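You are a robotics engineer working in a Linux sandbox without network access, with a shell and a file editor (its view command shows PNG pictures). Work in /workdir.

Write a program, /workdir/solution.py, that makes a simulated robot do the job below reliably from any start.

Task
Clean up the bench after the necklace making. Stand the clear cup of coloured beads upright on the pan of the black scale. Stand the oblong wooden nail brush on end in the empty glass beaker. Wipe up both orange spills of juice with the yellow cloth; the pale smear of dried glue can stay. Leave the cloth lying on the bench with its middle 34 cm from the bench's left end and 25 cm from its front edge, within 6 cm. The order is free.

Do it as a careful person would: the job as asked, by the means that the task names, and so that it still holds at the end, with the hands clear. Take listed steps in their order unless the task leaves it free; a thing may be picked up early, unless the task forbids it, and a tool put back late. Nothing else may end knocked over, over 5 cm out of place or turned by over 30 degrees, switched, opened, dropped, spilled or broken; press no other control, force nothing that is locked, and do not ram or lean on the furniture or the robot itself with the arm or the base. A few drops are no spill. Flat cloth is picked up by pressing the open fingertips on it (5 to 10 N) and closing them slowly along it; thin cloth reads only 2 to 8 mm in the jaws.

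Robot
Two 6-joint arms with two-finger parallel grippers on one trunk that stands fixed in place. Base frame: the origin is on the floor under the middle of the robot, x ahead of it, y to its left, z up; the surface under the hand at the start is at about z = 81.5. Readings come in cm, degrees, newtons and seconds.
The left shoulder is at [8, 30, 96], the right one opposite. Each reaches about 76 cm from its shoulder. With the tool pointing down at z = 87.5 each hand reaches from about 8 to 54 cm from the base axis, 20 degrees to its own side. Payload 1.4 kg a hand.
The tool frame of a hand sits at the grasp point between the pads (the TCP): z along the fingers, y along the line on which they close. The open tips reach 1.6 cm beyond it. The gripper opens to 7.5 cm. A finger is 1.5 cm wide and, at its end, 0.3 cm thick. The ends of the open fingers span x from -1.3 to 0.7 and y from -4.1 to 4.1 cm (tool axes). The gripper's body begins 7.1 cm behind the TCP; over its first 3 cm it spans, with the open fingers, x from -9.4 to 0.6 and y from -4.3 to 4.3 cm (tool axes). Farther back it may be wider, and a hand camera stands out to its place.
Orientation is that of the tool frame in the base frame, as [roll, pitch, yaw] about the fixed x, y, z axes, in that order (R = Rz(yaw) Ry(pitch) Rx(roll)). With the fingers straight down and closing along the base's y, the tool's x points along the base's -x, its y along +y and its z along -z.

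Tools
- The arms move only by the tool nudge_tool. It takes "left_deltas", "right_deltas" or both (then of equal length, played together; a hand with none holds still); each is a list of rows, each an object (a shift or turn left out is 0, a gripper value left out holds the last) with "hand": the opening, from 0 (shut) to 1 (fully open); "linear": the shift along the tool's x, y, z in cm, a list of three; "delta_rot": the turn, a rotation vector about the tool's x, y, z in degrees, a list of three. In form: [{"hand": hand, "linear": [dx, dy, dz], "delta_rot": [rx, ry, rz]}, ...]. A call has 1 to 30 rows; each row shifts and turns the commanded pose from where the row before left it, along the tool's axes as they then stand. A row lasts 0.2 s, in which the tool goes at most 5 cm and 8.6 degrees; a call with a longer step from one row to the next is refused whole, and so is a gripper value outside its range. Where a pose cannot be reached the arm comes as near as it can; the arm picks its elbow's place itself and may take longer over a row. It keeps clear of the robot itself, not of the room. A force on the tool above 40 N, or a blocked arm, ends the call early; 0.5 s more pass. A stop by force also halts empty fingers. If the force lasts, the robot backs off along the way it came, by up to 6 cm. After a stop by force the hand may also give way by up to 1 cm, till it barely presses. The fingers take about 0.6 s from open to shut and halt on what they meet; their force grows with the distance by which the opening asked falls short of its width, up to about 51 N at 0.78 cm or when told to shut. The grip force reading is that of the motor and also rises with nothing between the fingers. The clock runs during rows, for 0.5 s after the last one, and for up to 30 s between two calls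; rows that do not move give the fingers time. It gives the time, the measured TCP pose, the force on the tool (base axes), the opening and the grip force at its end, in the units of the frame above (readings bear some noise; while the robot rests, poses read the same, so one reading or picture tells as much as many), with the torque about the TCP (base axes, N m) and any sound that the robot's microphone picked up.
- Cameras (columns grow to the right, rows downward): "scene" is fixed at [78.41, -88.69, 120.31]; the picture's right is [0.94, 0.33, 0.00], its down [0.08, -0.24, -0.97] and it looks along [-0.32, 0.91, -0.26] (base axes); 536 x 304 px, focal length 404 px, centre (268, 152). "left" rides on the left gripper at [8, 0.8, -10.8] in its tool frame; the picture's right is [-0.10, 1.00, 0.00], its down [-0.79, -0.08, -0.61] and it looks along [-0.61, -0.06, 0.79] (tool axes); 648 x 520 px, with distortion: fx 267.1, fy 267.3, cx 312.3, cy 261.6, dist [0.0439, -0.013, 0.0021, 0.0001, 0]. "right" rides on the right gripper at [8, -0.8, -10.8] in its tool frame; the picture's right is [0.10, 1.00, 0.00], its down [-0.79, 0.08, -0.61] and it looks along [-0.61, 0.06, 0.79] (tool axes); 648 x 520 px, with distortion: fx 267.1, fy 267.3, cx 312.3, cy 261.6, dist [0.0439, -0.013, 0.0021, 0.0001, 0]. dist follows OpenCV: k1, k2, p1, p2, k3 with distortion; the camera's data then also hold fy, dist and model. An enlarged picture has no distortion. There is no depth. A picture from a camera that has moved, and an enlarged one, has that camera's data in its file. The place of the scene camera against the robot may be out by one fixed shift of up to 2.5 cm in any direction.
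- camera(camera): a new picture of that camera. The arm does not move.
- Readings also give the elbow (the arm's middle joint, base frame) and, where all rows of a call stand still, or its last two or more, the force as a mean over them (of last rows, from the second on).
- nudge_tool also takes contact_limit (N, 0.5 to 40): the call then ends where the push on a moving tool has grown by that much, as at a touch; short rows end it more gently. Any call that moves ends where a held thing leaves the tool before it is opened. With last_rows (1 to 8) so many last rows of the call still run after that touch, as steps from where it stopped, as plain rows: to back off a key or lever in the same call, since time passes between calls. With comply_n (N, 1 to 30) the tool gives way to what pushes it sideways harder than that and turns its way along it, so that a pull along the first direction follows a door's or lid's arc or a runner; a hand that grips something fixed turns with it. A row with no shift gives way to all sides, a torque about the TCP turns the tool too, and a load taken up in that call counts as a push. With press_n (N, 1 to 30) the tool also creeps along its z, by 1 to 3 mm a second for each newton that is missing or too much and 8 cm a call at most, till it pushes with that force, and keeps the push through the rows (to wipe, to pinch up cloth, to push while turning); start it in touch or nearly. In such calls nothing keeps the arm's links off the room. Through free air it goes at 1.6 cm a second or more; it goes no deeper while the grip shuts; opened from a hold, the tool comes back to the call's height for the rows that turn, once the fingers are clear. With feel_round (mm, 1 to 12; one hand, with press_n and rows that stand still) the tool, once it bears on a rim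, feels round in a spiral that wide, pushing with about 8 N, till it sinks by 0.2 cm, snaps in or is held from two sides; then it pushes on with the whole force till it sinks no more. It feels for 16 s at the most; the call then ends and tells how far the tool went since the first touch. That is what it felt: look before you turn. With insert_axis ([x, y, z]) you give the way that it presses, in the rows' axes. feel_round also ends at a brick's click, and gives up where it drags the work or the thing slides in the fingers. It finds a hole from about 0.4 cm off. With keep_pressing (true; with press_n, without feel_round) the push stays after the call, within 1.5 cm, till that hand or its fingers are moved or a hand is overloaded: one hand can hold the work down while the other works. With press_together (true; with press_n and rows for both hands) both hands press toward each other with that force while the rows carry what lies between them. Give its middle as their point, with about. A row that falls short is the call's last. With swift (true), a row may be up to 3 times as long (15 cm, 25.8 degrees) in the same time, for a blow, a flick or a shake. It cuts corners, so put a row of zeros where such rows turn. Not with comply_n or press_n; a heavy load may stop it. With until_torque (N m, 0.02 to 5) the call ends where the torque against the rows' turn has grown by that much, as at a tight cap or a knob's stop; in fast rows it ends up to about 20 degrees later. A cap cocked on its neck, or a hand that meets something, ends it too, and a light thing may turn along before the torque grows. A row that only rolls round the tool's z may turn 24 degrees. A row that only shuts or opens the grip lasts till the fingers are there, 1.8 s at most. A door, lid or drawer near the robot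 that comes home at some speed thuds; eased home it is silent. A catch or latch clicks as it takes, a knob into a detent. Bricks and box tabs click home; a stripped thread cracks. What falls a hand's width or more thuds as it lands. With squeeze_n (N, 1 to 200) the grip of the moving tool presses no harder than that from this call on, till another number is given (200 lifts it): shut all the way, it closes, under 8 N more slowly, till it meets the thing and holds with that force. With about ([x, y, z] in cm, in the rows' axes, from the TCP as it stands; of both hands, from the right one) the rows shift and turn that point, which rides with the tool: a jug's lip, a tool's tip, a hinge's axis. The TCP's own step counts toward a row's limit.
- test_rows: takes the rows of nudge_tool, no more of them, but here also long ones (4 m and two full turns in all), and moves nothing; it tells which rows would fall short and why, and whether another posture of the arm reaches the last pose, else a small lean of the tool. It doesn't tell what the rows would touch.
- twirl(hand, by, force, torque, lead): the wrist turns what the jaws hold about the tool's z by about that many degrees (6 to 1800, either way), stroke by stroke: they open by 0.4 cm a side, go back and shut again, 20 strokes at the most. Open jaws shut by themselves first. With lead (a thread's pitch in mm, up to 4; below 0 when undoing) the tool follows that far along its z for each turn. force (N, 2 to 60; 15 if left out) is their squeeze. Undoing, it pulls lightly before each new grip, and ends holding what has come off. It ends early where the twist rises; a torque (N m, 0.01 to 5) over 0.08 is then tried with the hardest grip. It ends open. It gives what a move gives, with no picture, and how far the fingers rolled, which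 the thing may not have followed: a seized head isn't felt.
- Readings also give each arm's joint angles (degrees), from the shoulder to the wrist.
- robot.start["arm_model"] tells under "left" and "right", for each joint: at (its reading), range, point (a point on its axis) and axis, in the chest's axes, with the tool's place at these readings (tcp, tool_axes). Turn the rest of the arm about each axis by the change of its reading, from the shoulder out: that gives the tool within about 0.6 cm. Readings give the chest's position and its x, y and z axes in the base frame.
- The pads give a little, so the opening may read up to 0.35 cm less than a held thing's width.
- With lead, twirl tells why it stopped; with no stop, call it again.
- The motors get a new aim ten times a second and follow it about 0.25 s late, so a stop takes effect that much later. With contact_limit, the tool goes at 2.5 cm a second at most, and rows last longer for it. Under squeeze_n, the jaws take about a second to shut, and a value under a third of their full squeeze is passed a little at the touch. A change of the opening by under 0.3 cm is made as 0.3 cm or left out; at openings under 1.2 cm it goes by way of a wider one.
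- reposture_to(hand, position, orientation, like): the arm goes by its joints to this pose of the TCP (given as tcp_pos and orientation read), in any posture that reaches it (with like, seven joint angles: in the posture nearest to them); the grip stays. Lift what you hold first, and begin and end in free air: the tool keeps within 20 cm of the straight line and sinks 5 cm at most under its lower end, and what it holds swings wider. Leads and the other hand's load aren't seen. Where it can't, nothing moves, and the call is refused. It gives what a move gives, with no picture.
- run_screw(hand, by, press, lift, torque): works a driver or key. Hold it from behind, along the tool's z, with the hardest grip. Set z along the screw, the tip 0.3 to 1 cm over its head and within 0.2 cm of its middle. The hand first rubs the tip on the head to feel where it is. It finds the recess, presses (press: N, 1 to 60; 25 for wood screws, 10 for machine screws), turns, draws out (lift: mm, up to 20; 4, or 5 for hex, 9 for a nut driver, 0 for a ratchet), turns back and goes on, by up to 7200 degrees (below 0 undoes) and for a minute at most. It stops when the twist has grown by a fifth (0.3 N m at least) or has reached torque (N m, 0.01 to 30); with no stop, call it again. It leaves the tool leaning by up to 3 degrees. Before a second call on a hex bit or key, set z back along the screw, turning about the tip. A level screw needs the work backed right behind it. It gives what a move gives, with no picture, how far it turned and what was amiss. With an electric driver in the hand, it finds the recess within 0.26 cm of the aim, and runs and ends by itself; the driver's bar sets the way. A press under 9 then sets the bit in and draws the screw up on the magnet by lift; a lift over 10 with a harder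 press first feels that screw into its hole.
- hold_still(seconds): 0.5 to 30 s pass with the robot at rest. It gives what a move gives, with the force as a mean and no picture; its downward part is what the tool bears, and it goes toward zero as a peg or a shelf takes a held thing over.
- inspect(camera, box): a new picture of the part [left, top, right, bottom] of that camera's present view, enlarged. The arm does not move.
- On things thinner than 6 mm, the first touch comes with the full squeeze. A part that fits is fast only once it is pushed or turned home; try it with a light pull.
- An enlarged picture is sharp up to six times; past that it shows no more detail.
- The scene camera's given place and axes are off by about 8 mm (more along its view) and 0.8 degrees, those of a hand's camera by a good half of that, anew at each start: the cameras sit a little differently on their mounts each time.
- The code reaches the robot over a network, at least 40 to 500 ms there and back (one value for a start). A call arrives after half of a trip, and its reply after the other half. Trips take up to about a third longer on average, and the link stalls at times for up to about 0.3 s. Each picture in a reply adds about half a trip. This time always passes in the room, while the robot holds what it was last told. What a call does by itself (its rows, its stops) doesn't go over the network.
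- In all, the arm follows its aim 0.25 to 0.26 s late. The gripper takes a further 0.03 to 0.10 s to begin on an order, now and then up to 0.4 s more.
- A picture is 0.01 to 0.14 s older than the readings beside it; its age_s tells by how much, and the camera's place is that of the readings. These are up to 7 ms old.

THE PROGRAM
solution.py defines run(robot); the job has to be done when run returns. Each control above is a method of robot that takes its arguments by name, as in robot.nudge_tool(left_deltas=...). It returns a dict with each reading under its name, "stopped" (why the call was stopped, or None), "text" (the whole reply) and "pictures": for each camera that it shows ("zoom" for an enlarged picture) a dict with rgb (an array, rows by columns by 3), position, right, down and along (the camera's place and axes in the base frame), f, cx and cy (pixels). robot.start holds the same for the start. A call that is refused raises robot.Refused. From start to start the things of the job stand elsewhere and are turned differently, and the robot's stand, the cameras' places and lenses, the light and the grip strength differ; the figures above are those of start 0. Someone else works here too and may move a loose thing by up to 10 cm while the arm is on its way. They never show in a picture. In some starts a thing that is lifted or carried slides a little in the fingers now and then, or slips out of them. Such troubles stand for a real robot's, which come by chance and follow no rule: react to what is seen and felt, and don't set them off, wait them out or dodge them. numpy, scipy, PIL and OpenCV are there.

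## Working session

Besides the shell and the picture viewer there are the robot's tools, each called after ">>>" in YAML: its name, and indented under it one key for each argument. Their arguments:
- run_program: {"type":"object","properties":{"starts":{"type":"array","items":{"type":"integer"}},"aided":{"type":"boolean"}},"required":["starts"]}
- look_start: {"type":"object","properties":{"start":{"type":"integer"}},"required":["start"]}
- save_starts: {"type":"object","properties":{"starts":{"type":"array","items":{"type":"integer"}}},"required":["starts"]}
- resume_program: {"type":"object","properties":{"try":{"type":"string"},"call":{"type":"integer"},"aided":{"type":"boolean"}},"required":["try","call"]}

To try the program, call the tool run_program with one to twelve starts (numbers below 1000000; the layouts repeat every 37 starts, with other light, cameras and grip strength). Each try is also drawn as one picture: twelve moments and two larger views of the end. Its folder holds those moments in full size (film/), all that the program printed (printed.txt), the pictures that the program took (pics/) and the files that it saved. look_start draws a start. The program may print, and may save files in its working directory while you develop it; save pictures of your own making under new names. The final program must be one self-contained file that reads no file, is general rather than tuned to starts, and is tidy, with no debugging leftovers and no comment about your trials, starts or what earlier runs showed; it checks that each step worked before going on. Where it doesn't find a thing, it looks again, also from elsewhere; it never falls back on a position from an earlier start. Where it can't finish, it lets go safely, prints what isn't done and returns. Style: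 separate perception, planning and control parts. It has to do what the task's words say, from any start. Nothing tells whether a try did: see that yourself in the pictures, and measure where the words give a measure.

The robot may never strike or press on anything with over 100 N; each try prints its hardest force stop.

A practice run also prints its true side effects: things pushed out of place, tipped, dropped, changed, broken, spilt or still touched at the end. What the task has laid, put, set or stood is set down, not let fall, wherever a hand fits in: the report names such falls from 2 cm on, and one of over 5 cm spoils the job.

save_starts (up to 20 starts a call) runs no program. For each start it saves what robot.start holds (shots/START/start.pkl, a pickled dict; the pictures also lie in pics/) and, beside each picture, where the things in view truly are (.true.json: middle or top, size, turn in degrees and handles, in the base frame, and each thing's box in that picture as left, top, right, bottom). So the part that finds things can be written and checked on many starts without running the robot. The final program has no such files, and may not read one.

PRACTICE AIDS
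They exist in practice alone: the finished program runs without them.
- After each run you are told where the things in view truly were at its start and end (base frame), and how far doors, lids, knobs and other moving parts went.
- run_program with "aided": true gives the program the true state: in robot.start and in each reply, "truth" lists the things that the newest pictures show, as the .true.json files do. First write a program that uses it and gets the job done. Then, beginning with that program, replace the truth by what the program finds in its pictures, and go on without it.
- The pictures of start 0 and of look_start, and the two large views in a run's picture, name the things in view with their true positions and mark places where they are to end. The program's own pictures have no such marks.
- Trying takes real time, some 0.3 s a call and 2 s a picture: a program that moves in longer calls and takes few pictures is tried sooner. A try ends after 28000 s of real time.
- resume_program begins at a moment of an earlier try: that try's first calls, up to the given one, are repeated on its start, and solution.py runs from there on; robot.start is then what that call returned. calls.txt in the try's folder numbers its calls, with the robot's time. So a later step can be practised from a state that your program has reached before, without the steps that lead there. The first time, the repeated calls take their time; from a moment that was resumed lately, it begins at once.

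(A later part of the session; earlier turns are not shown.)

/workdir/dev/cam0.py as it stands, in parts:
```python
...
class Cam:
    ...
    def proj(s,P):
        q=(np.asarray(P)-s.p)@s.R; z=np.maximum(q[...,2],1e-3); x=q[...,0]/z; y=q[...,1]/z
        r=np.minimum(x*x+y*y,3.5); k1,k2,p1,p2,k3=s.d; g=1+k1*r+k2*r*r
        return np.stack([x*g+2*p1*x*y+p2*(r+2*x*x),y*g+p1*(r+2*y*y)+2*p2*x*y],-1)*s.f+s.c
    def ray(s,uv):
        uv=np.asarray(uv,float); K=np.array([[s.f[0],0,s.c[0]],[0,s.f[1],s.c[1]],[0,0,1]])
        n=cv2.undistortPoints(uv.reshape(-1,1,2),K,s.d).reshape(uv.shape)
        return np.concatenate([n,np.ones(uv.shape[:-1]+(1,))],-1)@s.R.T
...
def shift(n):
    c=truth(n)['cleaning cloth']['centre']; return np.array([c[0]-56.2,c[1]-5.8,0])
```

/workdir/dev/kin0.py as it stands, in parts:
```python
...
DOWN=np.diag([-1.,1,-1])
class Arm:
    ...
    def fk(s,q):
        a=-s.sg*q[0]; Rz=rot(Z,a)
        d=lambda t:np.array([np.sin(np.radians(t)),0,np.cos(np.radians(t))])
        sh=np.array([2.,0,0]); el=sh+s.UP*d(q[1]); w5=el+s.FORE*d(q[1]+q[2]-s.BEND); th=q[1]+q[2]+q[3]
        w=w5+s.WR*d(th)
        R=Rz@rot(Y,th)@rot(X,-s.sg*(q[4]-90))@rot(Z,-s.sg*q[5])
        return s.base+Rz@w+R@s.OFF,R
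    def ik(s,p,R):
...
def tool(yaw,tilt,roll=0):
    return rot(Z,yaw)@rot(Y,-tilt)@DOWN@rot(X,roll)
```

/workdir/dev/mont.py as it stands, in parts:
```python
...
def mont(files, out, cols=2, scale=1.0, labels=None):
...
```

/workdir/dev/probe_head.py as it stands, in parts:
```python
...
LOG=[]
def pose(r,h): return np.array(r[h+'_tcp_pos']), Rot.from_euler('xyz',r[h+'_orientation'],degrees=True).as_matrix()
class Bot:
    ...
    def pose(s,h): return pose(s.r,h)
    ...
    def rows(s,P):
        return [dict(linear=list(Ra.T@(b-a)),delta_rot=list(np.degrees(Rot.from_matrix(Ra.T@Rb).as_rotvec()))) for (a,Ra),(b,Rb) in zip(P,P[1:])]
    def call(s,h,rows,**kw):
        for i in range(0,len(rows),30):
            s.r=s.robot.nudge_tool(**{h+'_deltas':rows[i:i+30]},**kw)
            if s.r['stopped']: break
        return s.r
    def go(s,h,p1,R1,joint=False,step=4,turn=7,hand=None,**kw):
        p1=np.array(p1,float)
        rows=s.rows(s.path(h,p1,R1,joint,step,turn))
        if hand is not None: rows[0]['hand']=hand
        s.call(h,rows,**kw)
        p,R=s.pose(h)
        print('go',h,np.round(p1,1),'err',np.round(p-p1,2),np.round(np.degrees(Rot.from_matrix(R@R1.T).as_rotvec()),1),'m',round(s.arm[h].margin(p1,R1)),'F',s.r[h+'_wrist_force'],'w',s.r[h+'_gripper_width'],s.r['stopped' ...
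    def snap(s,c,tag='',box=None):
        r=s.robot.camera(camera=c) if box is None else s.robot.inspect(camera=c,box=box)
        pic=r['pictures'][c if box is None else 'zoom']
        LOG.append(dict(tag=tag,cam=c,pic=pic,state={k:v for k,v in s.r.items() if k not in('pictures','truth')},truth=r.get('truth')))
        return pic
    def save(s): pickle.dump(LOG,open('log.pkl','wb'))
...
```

View /workdir/view/a.png

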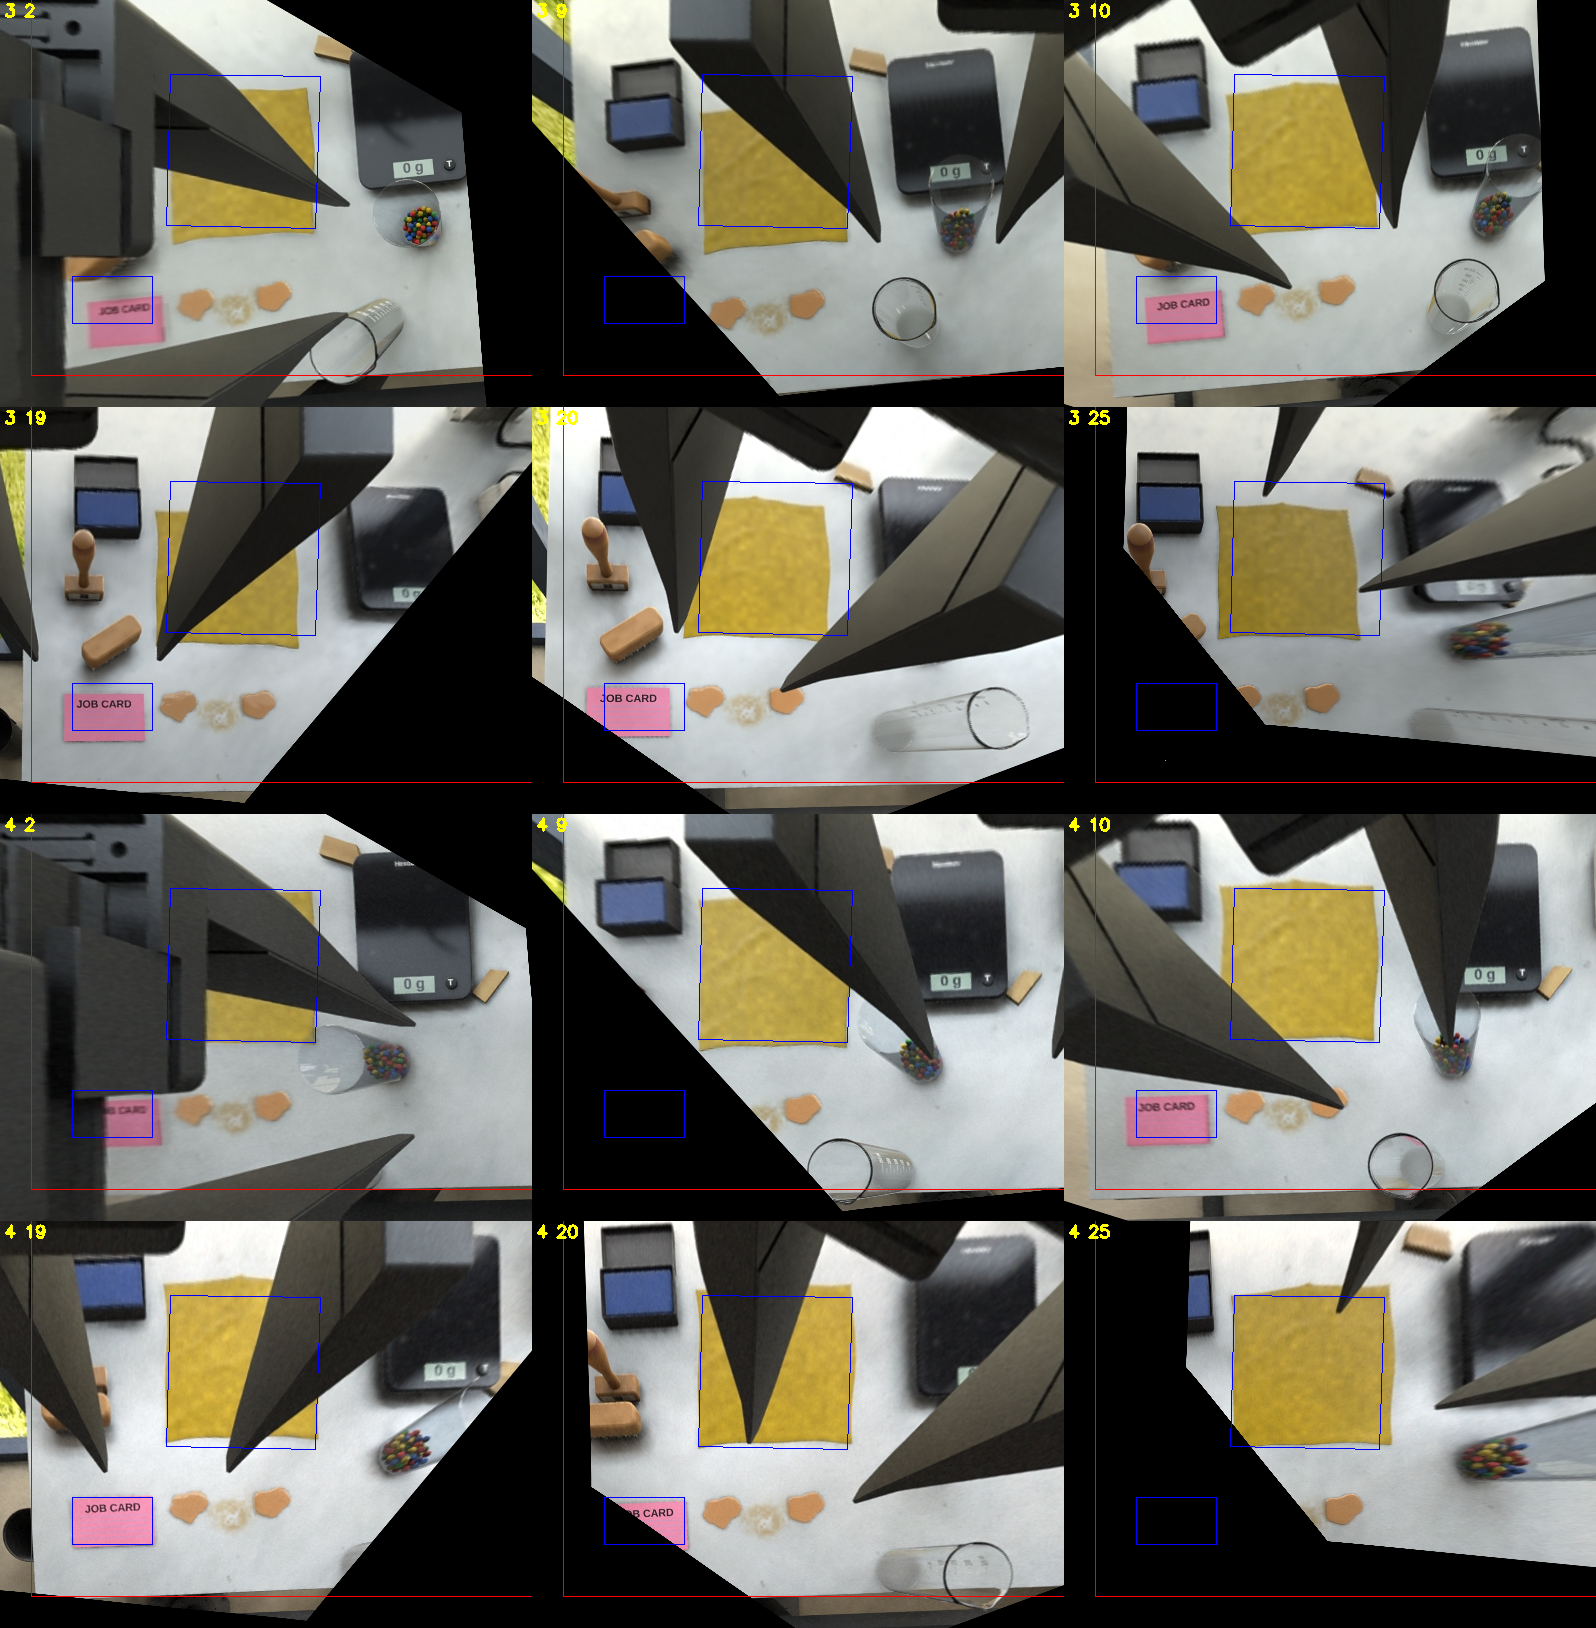

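```bash
cd /workdir; cat > dev/gt.py <<'E'
exec(open('/workdir/dev/kin0.py').read()+open('/workdir/dev/probe_head.py').read()+open('/workdir/dev/cam0.py').read())
from scipy.optimize import least_squares
from scipy.ndimage import map_coordinates
np.set_printoptions(suppress=True,precision=2,linewidth=200)
def hand_mask(c,p,R,w,grow=7):
    m=np.zeros(c.rgb.shape[:2],np.uint8)
    parts=[[(x,y,z) for x in(-9.4,0.7) for y in(-4.3,4.3) for z in(-9.9,-5.6)]]
    for s in(-1,1):
        parts.append([(x,s*(w/2+t),z) for x,z,T in((0.6,1.6,.3),(-0.8,1.6,.3),(0.6,-4.8,2.4),(-6.5,-4,1.5),(-9.6,-4.8,2.4),(.6,-7.3,2.4),(-9.6,-7,2.4)) for t in(0,T)])
    for P in parts:
        cv2.fillConvexPoly(m,cv2.convexHull(c.proj(p+np.array(P)@R.T).astype(np.int32)),1)
    return cv2.dilate(m,np.ones((2*grow+1,)*2,np.uint8))
LSD=cv2.createLineSegmentDetector(cv2.LSD_REFINE_STD)
def segments(c,mask):
    g=cv2.cvtColor(c.rgb,cv2.COLOR_RGB2GRAY); g=(255*(g/255.)**0.7).astype(np.uint8)
    s=LSD.detect(g)[0].reshape(-1,2,2).astype(float)
    L=np.linalg.norm(s[:,0]-s[:,1],axis=1)
    t=np.linspace(.05,.95,7)[None,:,None]; pts=(s[:,:1]*(1-t)+s[:,1:]*t).round().astype(int)
    inm=mask[pts[...,1].clip(0,mask.shape[0]-1),pts[...,0].clip(0,mask.shape[1]-1)].mean(1)
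    k=(L>18)&(inm<0.3); return s[k],L[k]
def manhattan(c,mask):
    s,L=segments(c,mask)
    r=c.ray(s); r/=np.linalg.norm(r,axis=-1,keepdims=True)
    n=np.cross(r[:,0],r[:,1]); ln=np.linalg.norm(n,axis=1); n/=ln[:,None]
    mid=r.sum(1); mid/=np.linalg.norm(mid,axis=1,keepdims=True)
    sv=np.sqrt(1-np.minimum(mid**2,0.96))
    sig=np.radians(0.25)+0.5/L
    g=np.radians(np.arange(-8,8.1,0.8)); G=np.stack(np.meshgrid(g,g,g),-1).reshape(-1,3)
    Rs=Rot.from_rotvec(G).as_matrix()
    e=(np.abs(np.einsum('gij,nj->gni',Rs,n))/sv).min(-1)
    sc=(np.exp(-0.5*(e/(sig+np.radians(.4)))**2)*np.minimum(L,150)).sum(1)*np.exp(-0.5*(np.linalg.norm(G,axis=1)/np.radians(14))**2)
    D=Rs[sc.argmax()]
    for it in range(8):
        m=n@D.T; k=(np.abs(m)/sv).argmin(1); i=np.arange(len(m)); res=m[i,k]/sv[i,k]
        J=np.cross(m,np.eye(3)[k])/sv[i,k][:,None]; w=1/sig**2/(1+(res/sig/1.5)**2)**2
        H=J.T@(J*w[:,None])+np.eye(3)/np.radians(4)**2
        d=-np.linalg.solve(H,J.T@(w*res)); D=Rot.from_rotvec(d).as_matrix()@D
    return D,np.degrees(np.sqrt(np.diag(np.linalg.inv(H)))),s,k,np.abs(res)<2*sig
def model_lines(n):
    sh=shift(n); Ls=[]
    def rect(cx,cy,a,b,z,m=0.3):
        for (x0,y0,x1,y1) in((-a+m,-b,a-m,-b),(-a+m,b,a-m,b),(-a,-b+m,-a,b-m),(a,-b+m,a,b-m)):
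            Ls.append((np.array([cx+x0,cy+y0,z])+sh,np.array([cx+x1,cy+y1,z])+sh))
    rect(32,27,3.81,6.35,81.68)
    rect(60,-23,11,8.5,83.2,2.5); del Ls[-4:-1]
    for a,b in(([20,-80],[20,40]),([20,40],[92,40]),([92,40],[92,-30])): Ls.append((np.array(a+[81.5])+sh,np.array(b+[81.5])+sh))
    return Ls
if __name__=='__main__':
  from mont import mont
  out=[]
  for n in(3,4):
    L=pickle.load(open(f'/workdir/runs/005_start{n}/log.pkl','rb'))
    for i,e in enumerate(L):
        if e['cam']=='scene' or e['tag']=='zoom': continue
        h=e['cam']; c=Cam(e['pic']); p,R=pose(e['state'],h); m=hand_mask(c,p,R,e['state'][h+'_gripper_width'])
        D,sd,s,k,ok=manhattan(c,m); rv=np.degrees(Rot.from_matrix(D).as_rotvec())
        print(n,i,h,np.delete(e['state'][h+'_joint angles'],2).round(),'base',rv,'tool',R.T@rv,'sd',sd)
        if n==3 and i in(2,9,10,19,20,25):
            im=c.rgb[...,::-1].copy(); im[m>0]//=2
            for a,b,o in zip(s,k,ok): cv2.line(im,tuple(a[0].astype(int)),tuple(a[1].astype(int)),[(0,0,255),(0,255,0),(255,0,0)][b] if o else (0,255,255),2 if o else 1)
            out.append(im)
  mont(out,'/workdir/view/a.png',3,0.85)
E
cd dev; python3 gt.py
```

```text
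3 0 right [-0. 20. 81. 79. 90. -0.] base [ 0.88 -2.03 -5.2 ] tool [-0.89 -2.03  5.2 ] sd [0.23 0.27 0.26]
3 2 right [  8.  11.  92.  77.  90. -82.] base [ 1.3  -0.93 -5.27] tool [ 0.93 -1.27  5.28] sd [0.19 0.2  0.18]
3 4 right [-8. 11. 92. 76. 90. 81.] base [ 0.53 -1.57 -4.91] tool [-1.58  0.46  4.92] sd [0.18 0.3  0.17]
3 6 right [-8. 11. 92. 76. 90. 82.] base [ 0.5  -1.61 -4.99] tool [-1.6   0.46  4.99] sd [0.16 0.28 0.15]
3 8 right [-0. 20. 81. 79. 90.  1.] base [ 0.76 -1.9  -5.4 ] tool [-0.79 -1.89  5.39] sd [0.22 0.25 0.27]
3 9 right [-0.  4. 94. 82. 90. -0.] base [ 0.87 -1.64 -5.36] tool [-0.87 -1.65  5.36] sd [0.21 0.24 0.18]
3 10 right [32. 11. 85. 84. 90.  1.] base [ 1.25 -1.83 -5.11] tool [-0.15 -2.23  5.1 ] sd [0.28 0.35 0.15]
3 11 right [17. 29. 63. 88. 90.  4.] base [ 1.1  -1.46 -4.99] tool [-0.72 -1.66  4.99] sd [0.28 0.24 0.28]
3 12 right [ 7. 36. 42. 82. 92.  6.] base [ 2.6  -1.21 -4.54] tool [-0.9  -1.24  5.15] sd [0.15 0.2  0.16]
3 13 right [ 6. 31. 75. 40. 94.  6.] base [ 3.44 -0.98 -3.88] tool [-0.69 -0.94  5.14] sd [0.13 0.22 0.23]
3 14 right [ 30.  22.  79.  88. 109. -49.] base [ 1.58 -2.39 -5.2 ] tool [ 0.14 -1.36  5.78] sd [0.22 0.44 0.16]
3 15 right [ 30.  22.  79.  88. 109. -49.] base [ 1.49 -3.38 -5.01] tool [ 1.14 -1.45  5.95] sd [0.28 0.57 0.17]
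3 16 right [ -17.   19.   86.   74.   90. -108.] base [ 1.27 -1.25 -5.11] tool [ 1.23 -1.27  5.12] sd [0.22 0.37 0.2 ]
3 17 right [-35.  17.  81.  82.  90. -36.] base [ 1.1  -2.6  -5.07] tool [-1.05 -2.64  5.06] sd [0.27 0.34 0.23]
3 18 left [ 7. 25. 70. 84. 90.  7.] base [-0.51 -3.88 -0.66] tool [ 0.51 -3.88  0.67] sd [0.24 0.27 0.18]
3 19 left [20.  8. 90. 82. 90. 19.] base [-1.31 -3.74 -0.76] tool [ 1.31 -3.74  0.78] sd [0.21 0.23 0.16]
3 20 left [39. 25. 69. 86. 90. 10.] base [-2.1  -3.16 -0.68] tool [ 0.3  -3.78  0.67] sd [0.3  0.29 0.14]
3 21 left [34. 32. 60. 88. 90. 12.] base [-1.62 -3.65 -1.13] tool [ 0.16 -3.98  1.14] sd [0.26 0.37 0.23]
3 22 left [34. 32. 60. 88. 91.  8.] base [-1.82 -3.4  -0.51] tool [ 0.18 -3.86  0.44] sd [0.25 0.36 0.2 ]
3 23 left [27. 28. 67. 88. 86. 30.] base [-1.8  -3.47 -1.  ] tool [ 1.95 -3.3   1.26] sd [0.23 0.21 0.18]
3 24 left [27. 30. 64. 88. 86. 24.] base [-1.47 -3.56 -0.74] tool [ 1.26 -3.59  0.97] sd [0.2  0.21 0.17]
3 25 left [ 26.  19.  90.  43.  81. -17.] base [-1.06 -2.4  -0.89] tool [-0.4  -2.44  1.24] sd [0.14 0.27 0.17]
3 26 left [32. 30. 83. 65. 90. 32.] base [-2.06 -2.69 -0.58] tool [ 2.06 -2.69  0.6 ] sd [0.21 0.14 0.24]
3 27 left [11. 37. 69. 74. 90. 12.] base [-1.   -3.8  -0.85] tool [ 1.02 -3.8   0.82] sd [0.26 0.25 0.19]
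4 0 right [ 0. 20. 81. 79. 90.  0.] base [ 0.66  0.28 -1.91] tool [-0.67  0.28  1.91] sd [0.31 0.33 0.3 ]
4 2 right [  7.  12.  91.  76.  90. -82.] base [ 1.13  0.69 -2.04] tool [-0.7  -1.11  2.05] sd [0.25 0.33 0.21]
4 4 right [-7. 11. 93. 76. 90. 82.] base [ 0.5   0.36 -1.76] tool [0.36 0.5  1.76] sd [0.15 0.33 0.16]
4 6 right [-8. 11. 92. 76. 90. 82.] base [ 0.48  0.19 -1.68] tool [0.2  0.47 1.69] sd [0.14 0.35 0.15]
4 8 right [-0. 20. 81. 79. 90.  1.] base [ 1.07  0.62 -1.32] tool [-1.05  0.65  1.32] sd [0.36 0.39 0.39]
4 9 right [-0.  4. 94. 82. 90. -0.] base [ 0.66 -0.05 -1.88] tool [-0.66 -0.06  1.88] sd [0.25 0.19 0.23]
4 10 right [32. 12. 84. 84. 90.  2.] base [-1.41 -0.1  -1.75] tool [1.27 0.61 1.76] sd [0.54 0.43 0.14]
4 11 right [17. 29. 63. 87. 90.  4.] base [ 0.36  0.21 -1.58] tool [-0.38  0.12  1.59] sd [0.23 0.19 0.24]
4 12 right [ 7. 36. 44. 82. 92.  7.] base [ 1.06  0.31 -1.33] tool [-0.56  0.31  1.61] sd [0.17 0.24 0.17]
4 13 right [ 6. 30. 76. 39. 94.  6.] base [ 1.29  0.41 -1.08] tool [-0.45  0.41  1.62] sd [0.13 0.24 0.17]
4 14 right [ 29.  24.  76.  87. 109. -48.] base [ 0.57  0.41 -2.13] tool [-1.2  -0.22  1.88] sd [0.27 0.6  0.18]
4 15 right [ 29.  24.  76.  88. 109. -48.] base [ 0.26  0.26 -2.11] tool [-0.99  0.05  1.9 ] sd [0.26 0.46 0.19]
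4 16 right [ -17.   20.   86.   75.   91. -107.] base [ 1.86  0.44 -1.87] tool [-0.46 -1.88  1.84] sd [0.21 0.38 0.18]
4 17 right [-36.  17.  82.  82.  90. -36.] base [ 1.88 -0.46 -1.74] tool [-1.87 -0.5   1.74] sd [0.31 0.5  0.24]
4 18 left [ 7. 26. 69. 84. 90.  7.] base [-0.51  0.77 -2.62] tool [0.53 0.78 2.61] sd [0.23 0.21 0.18]
4 19 left [19.  7. 90. 83. 90. 19.] base [-0.07  1.   -2.43] tool [0.04 1.   2.43] sd [0.19 0.21 0.14]
4 20 left [39. 25. 69. 86. 90. 10.] base [ 0.55  0.93 -2.32] tool [-0.    1.09  2.32] sd [0.2  0.29 0.15]
4 21 left [32. 34. 58. 87. 90. 12.] base [ 0.63  2.03 -2.14] tool [0.13 2.12 2.13] sd [0.36 0.3  0.3 ]
4 22 left [32. 34. 59. 88. 91.  9.] base [ 0.37  1.81 -2.12] tool [0.38 1.77 2.15] sd [0.27 0.3  0.23]
4 23 left [28. 30. 64. 87. 88. 23.] base [ 0.28  0.95 -2.65] tool [-0.3   1.03  2.62] sd [0.23 0.26 0.2 ]
4 24 left [28. 32. 61. 88. 88. 19.] base [ 0.22  1.02 -2.53] tool [-0.1   1.12  2.49] sd [0.29 0.3  0.23]
4 25 left [ 26.  19.  90.  43.  81. -17.] base [ 1.56  0.82 -2.62] tool [0.81 1.7  2.54] sd [0.18 0.3  0.15]
4 26 left [32. 30. 83. 66. 90. 32.] base [ 0.26  0.96 -2.58] tool [-0.2   0.99  2.57] sd [0.23 0.23 0.27]
4 27 left [11. 37. 70. 73. 90. 11.] base [-0.43  1.16 -2.5 ] tool [0.44 1.16 2.5 ] sd [0.26 0.24 0.18]
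```

View /workdir/view/a.png

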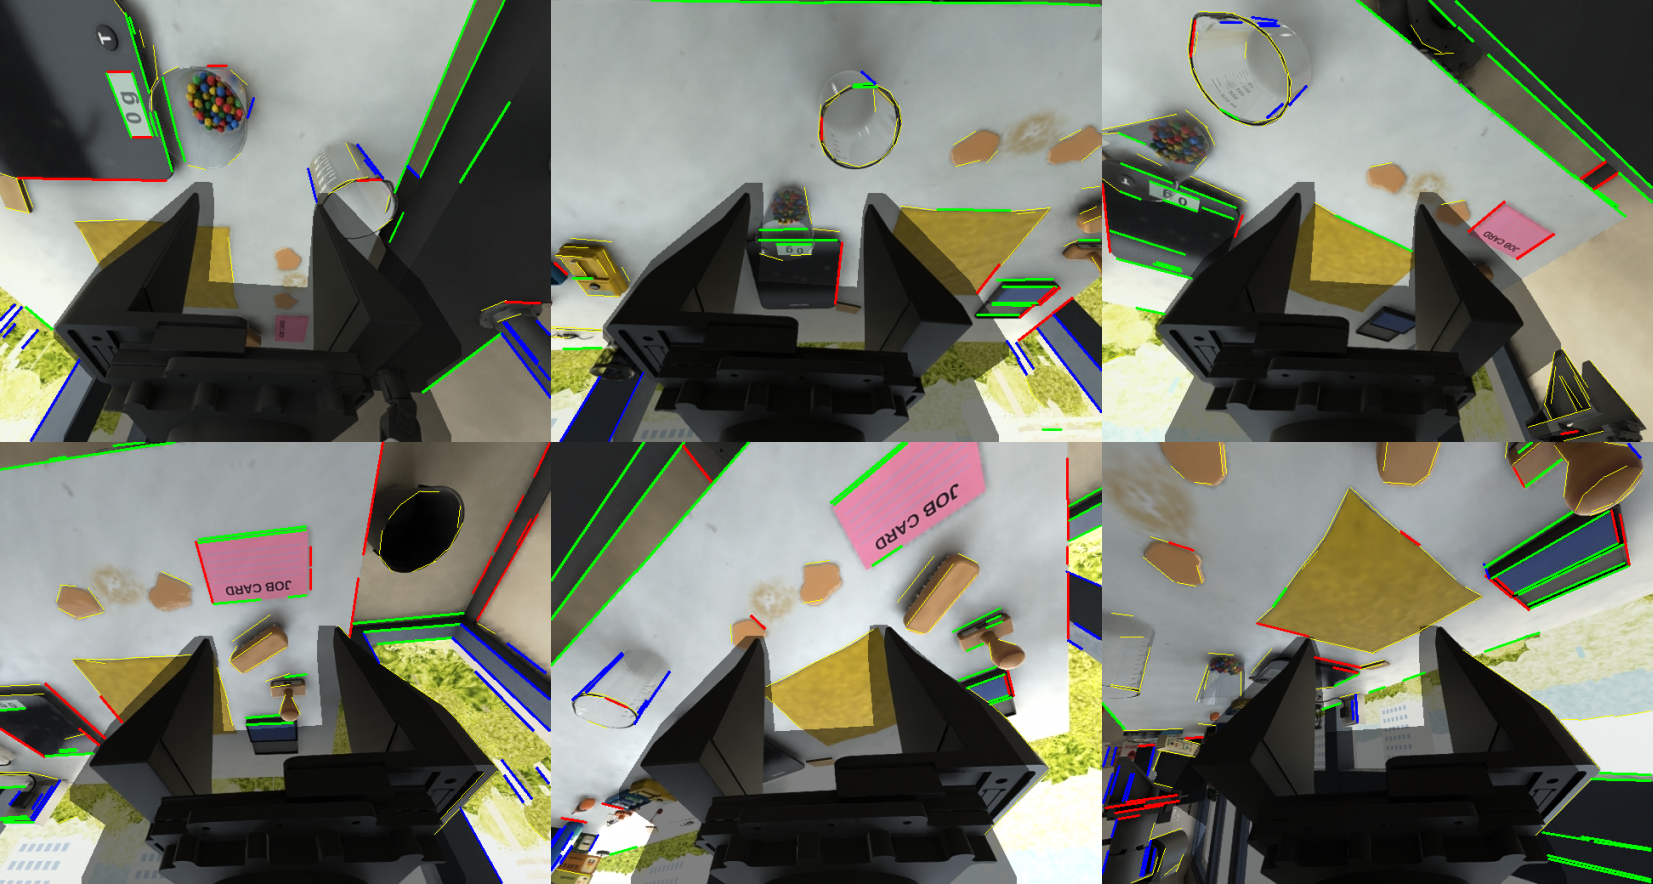

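```bash
cd /workdir/dev; cat > gt2.py <<'E'
from gt import *
def truepose(e,n):
    h=e['cam']; c=Cam(e['pic']); p,R=pose(e['state'],h); m=hand_mask(c,p,R,e['state'][h+'_gripper_width'])
    D,sd,s,k,ok=manhattan(c,m); sh=shift(n)
    # model lines: axis, point, range along axis
    M=[(1,[28.19,0,81.68],20.6,33.4),(1,[35.81,0,81.68],20.6,33.4),(0,[0,20.65,81.68],28,36),(0,[0,33.35,81.68],28,36),
       (1,[20,0,81.5],-130,40),(0,[0,40,81.5],20,92),(1,[92,0,81.5],-130,40),(1,[71,0,83.25],-31,-15)]
    cy=c.p[1]-sh[1]
    M.append((0,[0,-14.5,83.25 if cy<-14.5 else 81.9],49,71)); M.append((0,[0,-31.5,83.25 if cy>-31.5 else 81.9],49,71))
    r=c.ray(s)@D.T; r/=np.linalg.norm(r,axis=-1,keepdims=True); L=np.linalg.norm(s[:,0]-s[:,1],axis=1)
    obs=[]
    for i in np.where(ok)[0]:
        for j,(ax,P,a,b) in enumerate(M):
            if ax!=k[i]: continue
            P=np.array(P)+sh*(np.arange(3)!=ax); d=r[i].mean(0)
            if d[2]>-0.05: continue
            H=c.p+d*(P[2]-c.p[2])/d[2]
            if not a-1<H[ax]-sh[ax]<b+1: continue
            if abs(H[1-ax]-P[1-ax])*abs(d[2])<1.3: obs.append((ax,P,r[i],L[i],j))
    def res(x):
        Q=Rot.from_rotvec(np.radians(x[3:])).as_matrix(); out=[]
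        for ax,P,rr,l,j in obs:
            nn=np.cross(np.eye(3)[ax],P-c.p-x[:3]); nn/=np.linalg.norm(nn)
            out+=list((rr@Q.T)@nn*267/0.7*min(1,np.sqrt(l/60)))
        return np.r_[out,x[:3]/2,x[3:]/sd]
    x=np.zeros(6)
    for fs in(8,3,1): sol=least_squares(res,x,loss='cauchy',f_scale=fs); x=sol.x
    sdp=np.sqrt(np.diag(np.linalg.pinv(sol.jac.T@sol.jac)))[:3]
    D=Rot.from_rotvec(np.radians(x[3:])).as_matrix()@D
    tcp=c.p+x[:3]+D@(p-c.p)-p
    return D,x[:3],tcp,sdp,sorted({o[4] for o in obs})
if __name__=='__main__':
  for n in(3,4):
    L=pickle.load(open(f'/workdir/runs/005_start{n}/log.pkl','rb'))
    for i,e in enumerate(L):
        if e['cam']=='scene' or e['tag']=='zoom': continue
        D,dp,tcp,sd,js=truepose(e,n)
        if sd.max()<0.45: print(n,i,e['cam'],np.round(e['state'][e['cam']+'_tcp_pos']),'rot',np.degrees(Rot.from_matrix(D).as_rotvec()),'cam',dp,'tcp',tcp,'sd',sd,js)
E
python3 gt2.py
```

```text
3 2 right [ 38. -30.  98.] rot [ 1.3  -0.93 -5.25] cam [-0.05 -0.33 -0.97] tcp [ 0.87 -0.07 -0.79] sd [0.26 0.14 0.24] [4, 6, 8]
3 4 right [ 38. -30.  98.] rot [ 0.57 -1.44 -4.91] cam [ 1.33 -0.23  0.34] tcp [ 0.91 -0.19  0.28] sd [0.29 0.14 0.11] [4, 6, 7, 8, 9]
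3 6 right [ 38. -30.  98.] rot [ 0.53 -1.58 -5.02] cam [ 1.21 -0.31  0.31] tcp [ 0.81 -0.26  0.25] sd [0.23 0.09 0.1 ] [4, 6, 7, 8, 9]
3 9 right [ 31. -30. 101.] rot [ 0.88 -1.64 -5.42] cam [-0.49  1.24 -0.21] tcp [-0.14  0.64  0.03] sd [0.15 0.14 0.3 ] [4, 5, 6, 8]
3 10 right [ 29. -15. 101.] rot [ 1.11 -1.95 -5.  ] cam [-1.56  1.05 -0.39] tcp [-0.8   0.66 -0.07] sd [0.32 0.35 0.23] [2, 3, 4, 7, 8, 9]
3 11 right [ 40. -19. 100.] rot [ 0.97 -1.54 -4.9 ] cam [-0.66  1.01 -0.22] tcp [-0.18  0.51  0.03] sd [0.24 0.23 0.12] [1, 2, 5, 6, 9]
3 12 right [ 50. -25. 104.] rot [ 2.46 -0.83 -4.6 ] cam [-0.12  1.41  0.29] tcp [0.03 0.83 0.47] sd [0.27 0.16 0.28] [5, 6, 7, 8, 9]
3 13 right [ 56. -25.  95.] rot [ 3.49 -0.94 -3.9 ] cam [-0.23  1.19 -0.05] tcp [-0.14  0.6   0.17] sd [0.27 0.25 0.21] [5, 6, 7, 9]
3 18 left [40. 25. 99.] rot [-0.52 -3.94 -0.64] cam [-0.21 -0.3  -0.79] tcp [ 0.5  -0.49 -0.19] sd [0.12 0.11 0.19] [1, 2, 3, 5, 6, 7]
3 19 left [ 30.  20. 101.] rot [-1.34 -3.78 -0.75] cam [-0.29 -0.55 -0.83] tcp [ 0.39 -0.91 -0.26] sd [0.11 0.11 0.11] [0, 1, 2, 3, 4, 5, 6, 7, 8, 9]
3 20 left [ 32.   8. 100.] rot [-2.13 -3.09 -0.7 ] cam [-0.71 -1.26 -0.94] tcp [-0.2  -1.74 -0.39] sd [0.16 0.29 0.19] [0, 1, 4, 5]
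3 21 left [36.  9. 99.] rot [-1.58 -3.53 -1.16] cam [-0.69 -1.47 -0.75] tcp [-0.13 -1.91 -0.18] sd [0.19 0.44 0.39] [0, 4, 5, 6]
3 23 left [ 35.  12. 100.] rot [-1.82 -3.54 -0.98] cam [-0.38 -0.4  -1.13] tcp [ 0.28 -0.88 -0.62] sd [0.13 0.2  0.18] [0, 1, 2, 5, 7, 8, 9]
3 24 left [ 36.  11. 100.] rot [-1.35 -3.55 -0.74] cam [-0.37 -1.   -0.78] tcp [ 0.27 -1.35 -0.26] sd [0.12 0.37 0.34] [0, 5, 6, 8, 9]
3 26 left [36.  8. 90.] rot [-1.84 -2.67 -0.6 ] cam [ 0.01 -0.72 -0.66] tcp [ 0.48 -1.15 -0.23] sd [0.06 0.06 0.1 ] [0, 2, 3, 5, 6, 7, 8, 9]
3 27 left [44. 22. 92.] rot [-0.93 -3.73 -0.72] cam [-0.36 -0.39 -0.98] tcp [ 0.31 -0.66 -0.42] sd [0.09 0.1  0.08] [1, 2, 5, 6, 8]
4 2 right [ 38. -30.  98.] rot [ 0.24  0.78 -1.37] cam [ 0.37 -0.96  0.48] tcp [ 0.41 -0.9   0.52] sd [0.31 0.15 0.17] [4, 5, 6, 7, 8, 9]
4 4 right [ 38. -30.  98.] rot [ 0.51  0.36 -1.77] cam [ 0.18 -0.11 -0.29] tcp [-0.13 -0.03 -0.37] sd [0.36 0.11 0.26] [4, 6, 9]
4 6 right [ 38. -30.  98.] rot [ 0.47  0.18 -1.72] cam [ 0.03 -0.12 -0.36] tcp [-0.24 -0.06 -0.43] sd [0.37 0.09 0.25] [4, 6, 9]
4 9 right [ 31. -30. 101.] rot [ 0.67 -0.05 -1.84] cam [-0.07  0.16 -0.41] tcp [-0.03  0.02 -0.4 ] sd [0.12 0.18 0.24] [4, 5, 6, 9]
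4 12 right [ 50. -25. 104.] rot [ 1.01  0.58 -1.33] cam [ 0.13  0.28 -0.17] tcp [ 0.07  0.15 -0.27] sd [0.26 0.1  0.21] [5, 6, 7, 8, 9]
4 13 right [ 56. -25.  95.] rot [ 1.33  1.71 -1.15] cam [ 2.25  0.19 -0.18] tcp [ 2.13  0.05 -0.54] sd [0.26 0.07 0.1 ] [6, 7, 8, 9]
4 14 right [ 38. -22. 100.] rot [ 0.59  0.29 -2.13] cam [ 0.1  -0.35 -0.34] tcp [ 0.17 -0.28 -0.31] sd [0.33 0.15 0.16] [4, 6, 7, 9]
4 15 right [ 38. -22. 100.] rot [ 0.37  0.14 -2.09] cam [ 0.02 -0.25 -0.33] tcp [ 0.12 -0.22 -0.3 ] sd [0.34 0.15 0.17] [4, 6, 7, 9]
4 16 right [ 40. -45.  96.] rot [ 1.84  0.55 -1.85] cam [-0.12 -1.28 -0.7 ] tcp [ 0.04 -0.91 -0.43] sd [0.3  0.17 0.12] [4, 6, 7, 9]
4 18 left [40. 25. 99.] rot [-0.45  0.76 -2.52] cam [0.08 0.67 0.02] tcp [-0.11  0.24 -0.08] sd [0.13 0.17 0.16] [1, 3, 5, 7, 8, 9]
4 19 left [ 30.  20. 101.] rot [-0.08  0.95 -2.4 ] cam [ 0.4   0.62 -0.17] tcp [ 0.17  0.27 -0.29] sd [0.1  0.19 0.15] [0, 4, 5, 6, 9]
4 20 left [ 32.   8. 100.] rot [ 0.54  0.93 -2.37] cam [ 0.74  0.71 -0.2 ] tcp [ 0.37  0.54 -0.35] sd [0.24 0.14 0.34] [2, 4, 6]
4 21 left [37.  9. 99.] rot [ 0.36  2.   -2.18] cam [ 1.12  0.69 -0.07] tcp [ 0.61  0.49 -0.34] sd [0.34 0.16 0.4 ] [2, 4, 5, 6]
4 23 left [36. 11. 99.] rot [-0.07  0.92 -2.83] cam [ 0.51  1.04 -0.47] tcp [ 0.24  0.66 -0.59] sd [0.15 0.15 0.16] [0, 1, 2, 4, 5, 6, 9]
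4 24 left [37. 11. 99.] rot [-0.07  0.91 -2.39] cam [ 0.44  1.04 -0.48] tcp [ 0.16  0.72 -0.6 ] sd [0.17 0.13 0.17] [1, 2, 4, 5, 6, 9]
4 25 left [44. 10. 95.] rot [ 1.54  0.77 -2.6 ] cam [1.43 2.85 0.07] tcp [ 0.93  2.65 -0.28] sd [0.41 0.37 0.25] [4, 6, 7, 8]
4 26 left [36.  8. 91.] rot [ 0.28  1.02 -2.61] cam [ 0.28  1.1  -0.3 ] tcp [ 0.04  0.78 -0.45] sd [0.13 0.13 0.16] [1, 2, 5, 6, 9]
```

```bash
cd /workdir/dev; cat > gt3.py <<'E'
from gt import *
for n in(3,4):
  L=pickle.load(open(f'/workdir/runs/005_start{n}/log.pkl','rb'))
  for h in('right','left'):
    A=Arm(h); obs=[]
    for i,e in enumerate(L):
        if e['cam']!=h or e['tag']=='zoom': continue
        c=Cam(e['pic']); p,R=pose(e['state'],h); m=hand_mask(c,p,R,e['state'][h+'_gripper_width'])
        D,sd,s,k,ok=manhattan(c,m); obs.append((A.ik(p,R),R,D,sd))
    def res(x,raw=False):
        out=[]
        for q,R,D,sd in obs:
            dq=np.array([x[0],x[1],0,0,x[2],x[3]]); p,R0=A.fk(q)
            dq[1]+=x[7]*(np.hypot(*(p-A.base)[:2])-35)/15
            Rm=A.fk(q+dq)[1]@Rot.from_rotvec(np.radians(x[4:7])).as_matrix()
            r=np.degrees(Rot.from_matrix(D@R@Rm.T).as_rotvec()); out.append(r if raw else r/sd)
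        return np.array(out) if raw else np.r_[np.ravel(out),x[4:7]/0.45,x[7]/.5]
    sol=least_squares(res,np.zeros(8),loss='soft_l1'); print(n,h,sol.x,np.sqrt(np.diag(np.linalg.inv(sol.jac.T@sol.jac)))); print(res(sol.x,1).T)
E
python3 gt3.py
```

```text
3 right [-0.46 -1.3  -0.79  4.71 -0.08 -0.25  0.    0.38] [0.27 0.12 0.1  0.52 0.11 0.11 0.45 0.18]
[[-0.03  0.    0.09  0.07 -0.15 -0.02 -0.45 -0.23  0.05 -0.02 -0.27 -0.4   0.58  1.08]
 [-0.43  0.21 -0.06 -0.09 -0.29  0.14 -0.86 -0.26 -0.04  0.11  0.02 -0.97  0.08 -0.82]
 [-0.05 -0.13  0.25  0.17 -0.24 -0.2   0.04  0.16  0.04 -0.01 -0.24 -0.06  0.05  0.11]]
3 left [ 1.3  -4.16  0.57  0.53  0.25  0.56  0.    0.63] [1.09 0.52 0.48 1.18 0.42 0.51 0.45 0.4 ]
[[-0.24 -0.02  0.13  0.26  0.03 -0.12  0.16  0.15 -0.07 -0.45]
 [-0.21  0.14 -0.18 -0.57 -0.3  -0.07 -0.23  0.5   0.46 -0.32]
 [ 0.09  0.01  0.09 -0.35  0.25 -0.21  0.07 -0.2   0.18 -0.1 ]]
4 right [-0.55  0.56 -0.76  1.24 -0.05 -0.37  0.    0.16] [0.29 0.13 0.11 0.53 0.12 0.11 0.45 0.17]
[[-0.13  0.07  0.04  0.02  0.27 -0.15 -2.02 -0.33 -0.02  0.02 -0.25 -0.56  0.61  0.91]
 [ 0.13  0.02 -0.01 -0.18  0.47 -0.13 -0.6  -0.21 -0.06 -0.01  0.04 -0.11  0.07 -0.1 ]
 [-0.12 -0.26  0.02  0.1   0.47 -0.09  0.05  0.2   0.13  0.04 -0.34 -0.32 -0.07  0.06]]
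4 left [-0.29  1.26  0.29 -2.79  0.65  0.04 -0.    0.35] [0.81 0.42 0.42 0.92 0.45 0.38 0.45 0.29]
[[-0.3   0.01  0.09  0.29  0.01  0.2   0.08  0.15 -0.07 -0.31]
 [-0.48  0.04 -0.22  0.78  0.48 -0.11 -0.09  0.13 -0.04 -0.17]
 [-0.12  0.06  0.18  0.36  0.38 -0.17 -0.04 -0.27 -0.08  0.  ]]
```

```bash
cd /workdir
cat > /tmp/main.py <<'E'
def run(robot):
    b=Bot(robot); h='left'
    def st(t):
        r=b.r; print(t,r['time'],r[h+'_tcp_pos'],r[h+'_orientation'],'F',r[h+'_wrist_force'],r.get(h+'_mean force'),'w',r[h+'_gripper_width'],r[h+'_grasp_force'],r['stopped'],[ (k,v) for k,v in r.items() if not k.startswith(('left_','right_','chest','time','text','pictures','truth','stopped'))and 'allow' not in k])
    def both(tag):
        b.snap(h,tag); b.snap('scene',tag,[195,140,365,236])
        print([t for t in LOG[-1]['truth'] if 'cloth' in t['name'] or 'card' in t['name']])
    b.go('right',[30,-45,98],DOWN,True)
    b.go(h,[38,22,97],DOWN,True); both('start')
    R=tool(-20,10)
    b.go(h,[49,9,88],R,True)
    b.go(h,[49,9,84.5],R); st('above')
    b.go(h,[49,9,81.5],R,step=0.5,contact_limit=5); st('touch')
    b.call(h,[{}]*8,press_n=7); st('press')
    b.call(h,[{'hand':1-(i+1)/15} for i in range(15)]+[{}]*3,press_n=7); st('closed'); both('pinched')
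    p,R=b.pose(h); b.go(h,p+[0,0,1.5],R); st('lift')
    b.go(h,[32,4,84.5],R,step=2); st('dragged'); both('dragged')
    b.go(h,[32,4,81.5],R,step=0.5,contact_limit=5); st('touch')
    p,R=b.pose(h)
    P=[(p+[d,0,0],R) for d in(0,0,0,1,2,3,2,1,0,-1,-2,-3,-2,-1,0)]
    b.call(h,b.rows(P),press_n=5); st('wiped'); both('wiped')
    p,R=b.pose(h); b.go(h,p+[0,0,1.5],R); st('lift')
    b.go(h,[49,9,85],R,step=2); both('back')
    b.call(h,[{'hand':1},{},{}]); b.go(h,[45,12,92],R); b.go(h,[32,12,100],tool(-20,0),True); both('end')
    b.save()
E
cat dev/kin0.py dev/probe_head.py /tmp/main.py > solution.py
```

```text
(no output)
```

>>> run_program:
  starts: [0]
  aided: true

```text
start 0: the program ran to its end; ended at 49 s after 28 calls; force stops 0; side effects: none; picture: runs/006_start0/film.png
truly, at the start (base frame, cm): bead cup middle [40.4, -26.8, 85.8], turned -80.0 degrees; kitchen scale pan top [61.8, -23.0, 83.3], turned -90.0 degrees; nail brush middle [46.6, 30.0, 83.2], turned -78.0 degrees; lab beaker middle [27.5, -17.4, 86.2], turned -173.0 degrees; cleaning cloth middle [56.2, 5.8, 81.6], its own corners [[43.9, 18.4, 81.6], [43.5, -5.5, 81.7], [67.7, -6.2, 81.6], [68.1, 17.7, 81.6]], 100% lying open; long workbench top [56.0, -45.0, 81.5], turned -90.0 degrees; index card middle [32.0, 27.0, 81.6], turned -90.0 degrees; rubber stamp middle [53.0, 30.0, 85.4], turned -90.0 degrees; battery tester middle [57.0, -60.0, 82.9], turned -98.0 degrees; plywood offcut middle [52.0, -34.0, 81.8], turned -40.0 degrees; ink pad middle [70.0, 26.0, 82.3], turned -90.0 degrees; left spring contact middle [61.1, -43.2, 84.1], slid to -0.0 (shut 0.0, open 0.4); battery tray middle [56.0, -74.0, 82.4], turned -90.0 degrees; kitchen scale tare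 button middle [51.4, -28.5, 83.4], slid to -0.0 (shut 0.0, open 0.2); rechargeable battery middle [56.0, -78.2, 82.6], turned 0.0 degrees; battery charger middle [66.0, -45.0, 82.9], turned -90.0 degrees
truly, at the end (base frame, cm): bead cup middle [40.4, -26.8, 85.8], turned -80.0 degrees; kitchen scale pan top [61.8, -23.0, 83.3], turned -90.0 degrees; nail brush middle [46.6, 30.0, 83.2], turned -78.0 degrees; lab beaker middle [27.5, -17.4, 86.2], turned -173.0 degrees; cleaning cloth middle [49.7, 6.8, 82.4], its own corners [[40.6, 10.0, 81.8], [38.3, 1.9, 81.7], [57.0, -4.4, 81.6], [55.3, 18.9, 81.6]], 58% lying open; long workbench top [56.0, -45.0, 81.5], turned -90.0 degrees; index card middle [32.0, 27.0, 81.6], turned -90.0 degrees; plywood offcut middle [52.0, -34.0, 81.8], turned -40.0 degrees; tester spring contact middle [52.1, -59.3, 84.1], slid to -0.0 (shut 0.0, open 0.4); kitchen scale tare button middle [51.4, -28.5, 83.4], slid to -0.0 (shut 0.0, open 0.2); rubber stamp middle [53.0, 30.0, 85.4], turned -90.0 degrees; right spring contact middle [61.1, -46.8, 84.1], slid to -0.0 (shut 0.0, open 0.4); left spring contact middle [61.1, -43.2, 84.1], slid to -0.0 (shut 0.0, open 0.4); battery tester middle [57.0, -60.0, 82.9], turned -98.0 degrees; test key middle [59.2, -60.3, 84.4], slid to -0.0 (shut 0.0, open 0.2); rechargeable battery middle [56.0, -70.2, 82.6], turned 0.0 degrees
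truly, parts that move: left spring contact slides from 0 (shut) to 4 (open) mm: -0 at the start, -0 to -0 on the way, -0 at the end; kitchen scale tare button slides from 0 (shut) to 2 (open) mm: -0 at the start, -0 to -0 on the way, -0 at the end; charger switch turns from -12 (shut) to 12 (open) degrees: -12 at the start, -12 to -12 on the way, -12 at the end; tester spring contact slides from 0 (shut) to 4 (open) mm: -0 at the start, -0 to -0 on the way, -0 at the end; right spring contact slides from 0 (shut) to 4 (open) mm: -0 at the start, -0 to -0 on the way, -0 at the end; test key slides from 0 (shut) to 2 (open) mm: -0 at the start, -0 to -0 on the way, -0 at the end
{'name': 'index card', 'centre': [32.0, 27.0, 81.6], 'size': [12.7, 7.6, 0.2], 'yaw': -90.0, 'tilt': 0, 'foot_top_z': [81.5, 81.7]}]
go left [32.   4.  81.5] err [0.61 0.06 2.04] [0.2 0.3 0.3] m 54 F [0.5, 1.1, 0.1] w 0.58 stopped in row 2 (left hand): the force on the tool changed by as much as was asked; the commanded pose now lies on the row's line, as far along as the tool got [] 35.3
touch 35.3 [32.61, 4.06, 83.54] [179.6, 11.4, 159.7] F [0.5, 1.1, 0.1] None w 0.58 8.7 stopped in row 2 (left hand): the force on the tool changed by as much as was asked; the commanded pose now lies on the row's line, as far along as the tool got []
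wiped 38.7 [33.2, 3.08, 83.42] [-179.0, 13.5, 159.9] F [-5.8, 2.8, 7.5] None w 0.58 8.5 None []
[{'name': 'cleaning cloth', 'centre': [40.4, 3.7, 82.1], 'corners': [[53.8, -4.1, 81.6], [45.4, 17.4, 81.6], [29.5, 7.5, 82.4], [34.6, -7.0, 81.7]], 'top_z': 84.8, 'own_corners': [[31.2, 11.4, 81.6], [34.6, -7.0, 81.7], [53.8, -4.1, 81.6], [45.4, 17.4, 81.6]], 'lies_open': 0.72}, {'name': 'index card', 'centre': [32.0, 27.0, 81.6], 'size': [12.7, 7.6, 0.2], 'yaw': -90.0, 'tilt': 0, 'foot_top_z': [81.5, 81.7]}]
go left [33.2  3.1 84.9] err [-0.31  0.42 -1.35] [1.1 1.3 0. ] m 49 F [-2.0, 2.8, -0.5] w 0.58 None [] 39.9
lift 39.9 [32.89, 3.5, 83.57] [-179.6, 11.9, 159.8] F [-2.0, 2.8, -0.5] None w 0.58 8.1 None []
go left [49.  9. 85.] err [ 0.02  0.15 -0.18] [1.  0.1 0.2] m 35 F [-5.3, 0.5, 0.6] w 0.58 None [] 42.3
[{'name': 'cleaning cloth', 'centre': [49.7, 6.7, 82.6], 'corners': [[54.8, 18.7, 81.6], [47.7, 16.1, 82.1], [38.3, 1.9, 81.7], [57.0, -4.5, 81.6]], 'top_z': 86.6, 'own_corners': [[40.6, 10.0, 81.7], [38.3, 1.9, 81.7], [57.0, -4.5, 81.6], [54.8, 18.7, 81.6]], 'lies_open': 0.57}, {'name': 'index card', 'centre': [32.0, 27.0, 81.6], 'size': [12.7, 7.6, 0.2], 'yaw': -90.0, 'tilt': 0, 'foot_top_z': [81.5, 81.7]}]
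go left [45. 12. 92.] err [ 0.39  0.03 -0.63] [0.1 0.3 0.2] m 29 F [6.8, -3.4, 1.3] w 7.49 None [] 46.3
go left [ 32.  12. 100.] err [-0.04  0.15  0.08] [-0.2  0.2 -0.7] m 5 F [5.2, -2.9, 2.4] w 7.49 None [] 48.1
[{'name': 'cleaning cloth', 'centre': [49.7, 6.8, 82.4], 'corners': [[55.3, 18.9, 81.6], [47.3, 16.1, 81.9], [38.3, 1.9, 81.7], [57.0, -4.4, 81.6]], 'top_z': 86.4, 'own_corners': [[40.6, 10.0, 81.8], [38.3, 1.9, 81.7], [57.0, -4.4, 81.6], [55.3, 18.9, 81.6]], 'lies_open': 0.58}, {'name': 'index card', 'centre': [32.0, 27.0, 81.6], 'size': [12.7, 7.6, 0.2], 'yaw': -90.0, 'tilt': 0, 'foot_top_z': [81.5, 81.7]}]
```

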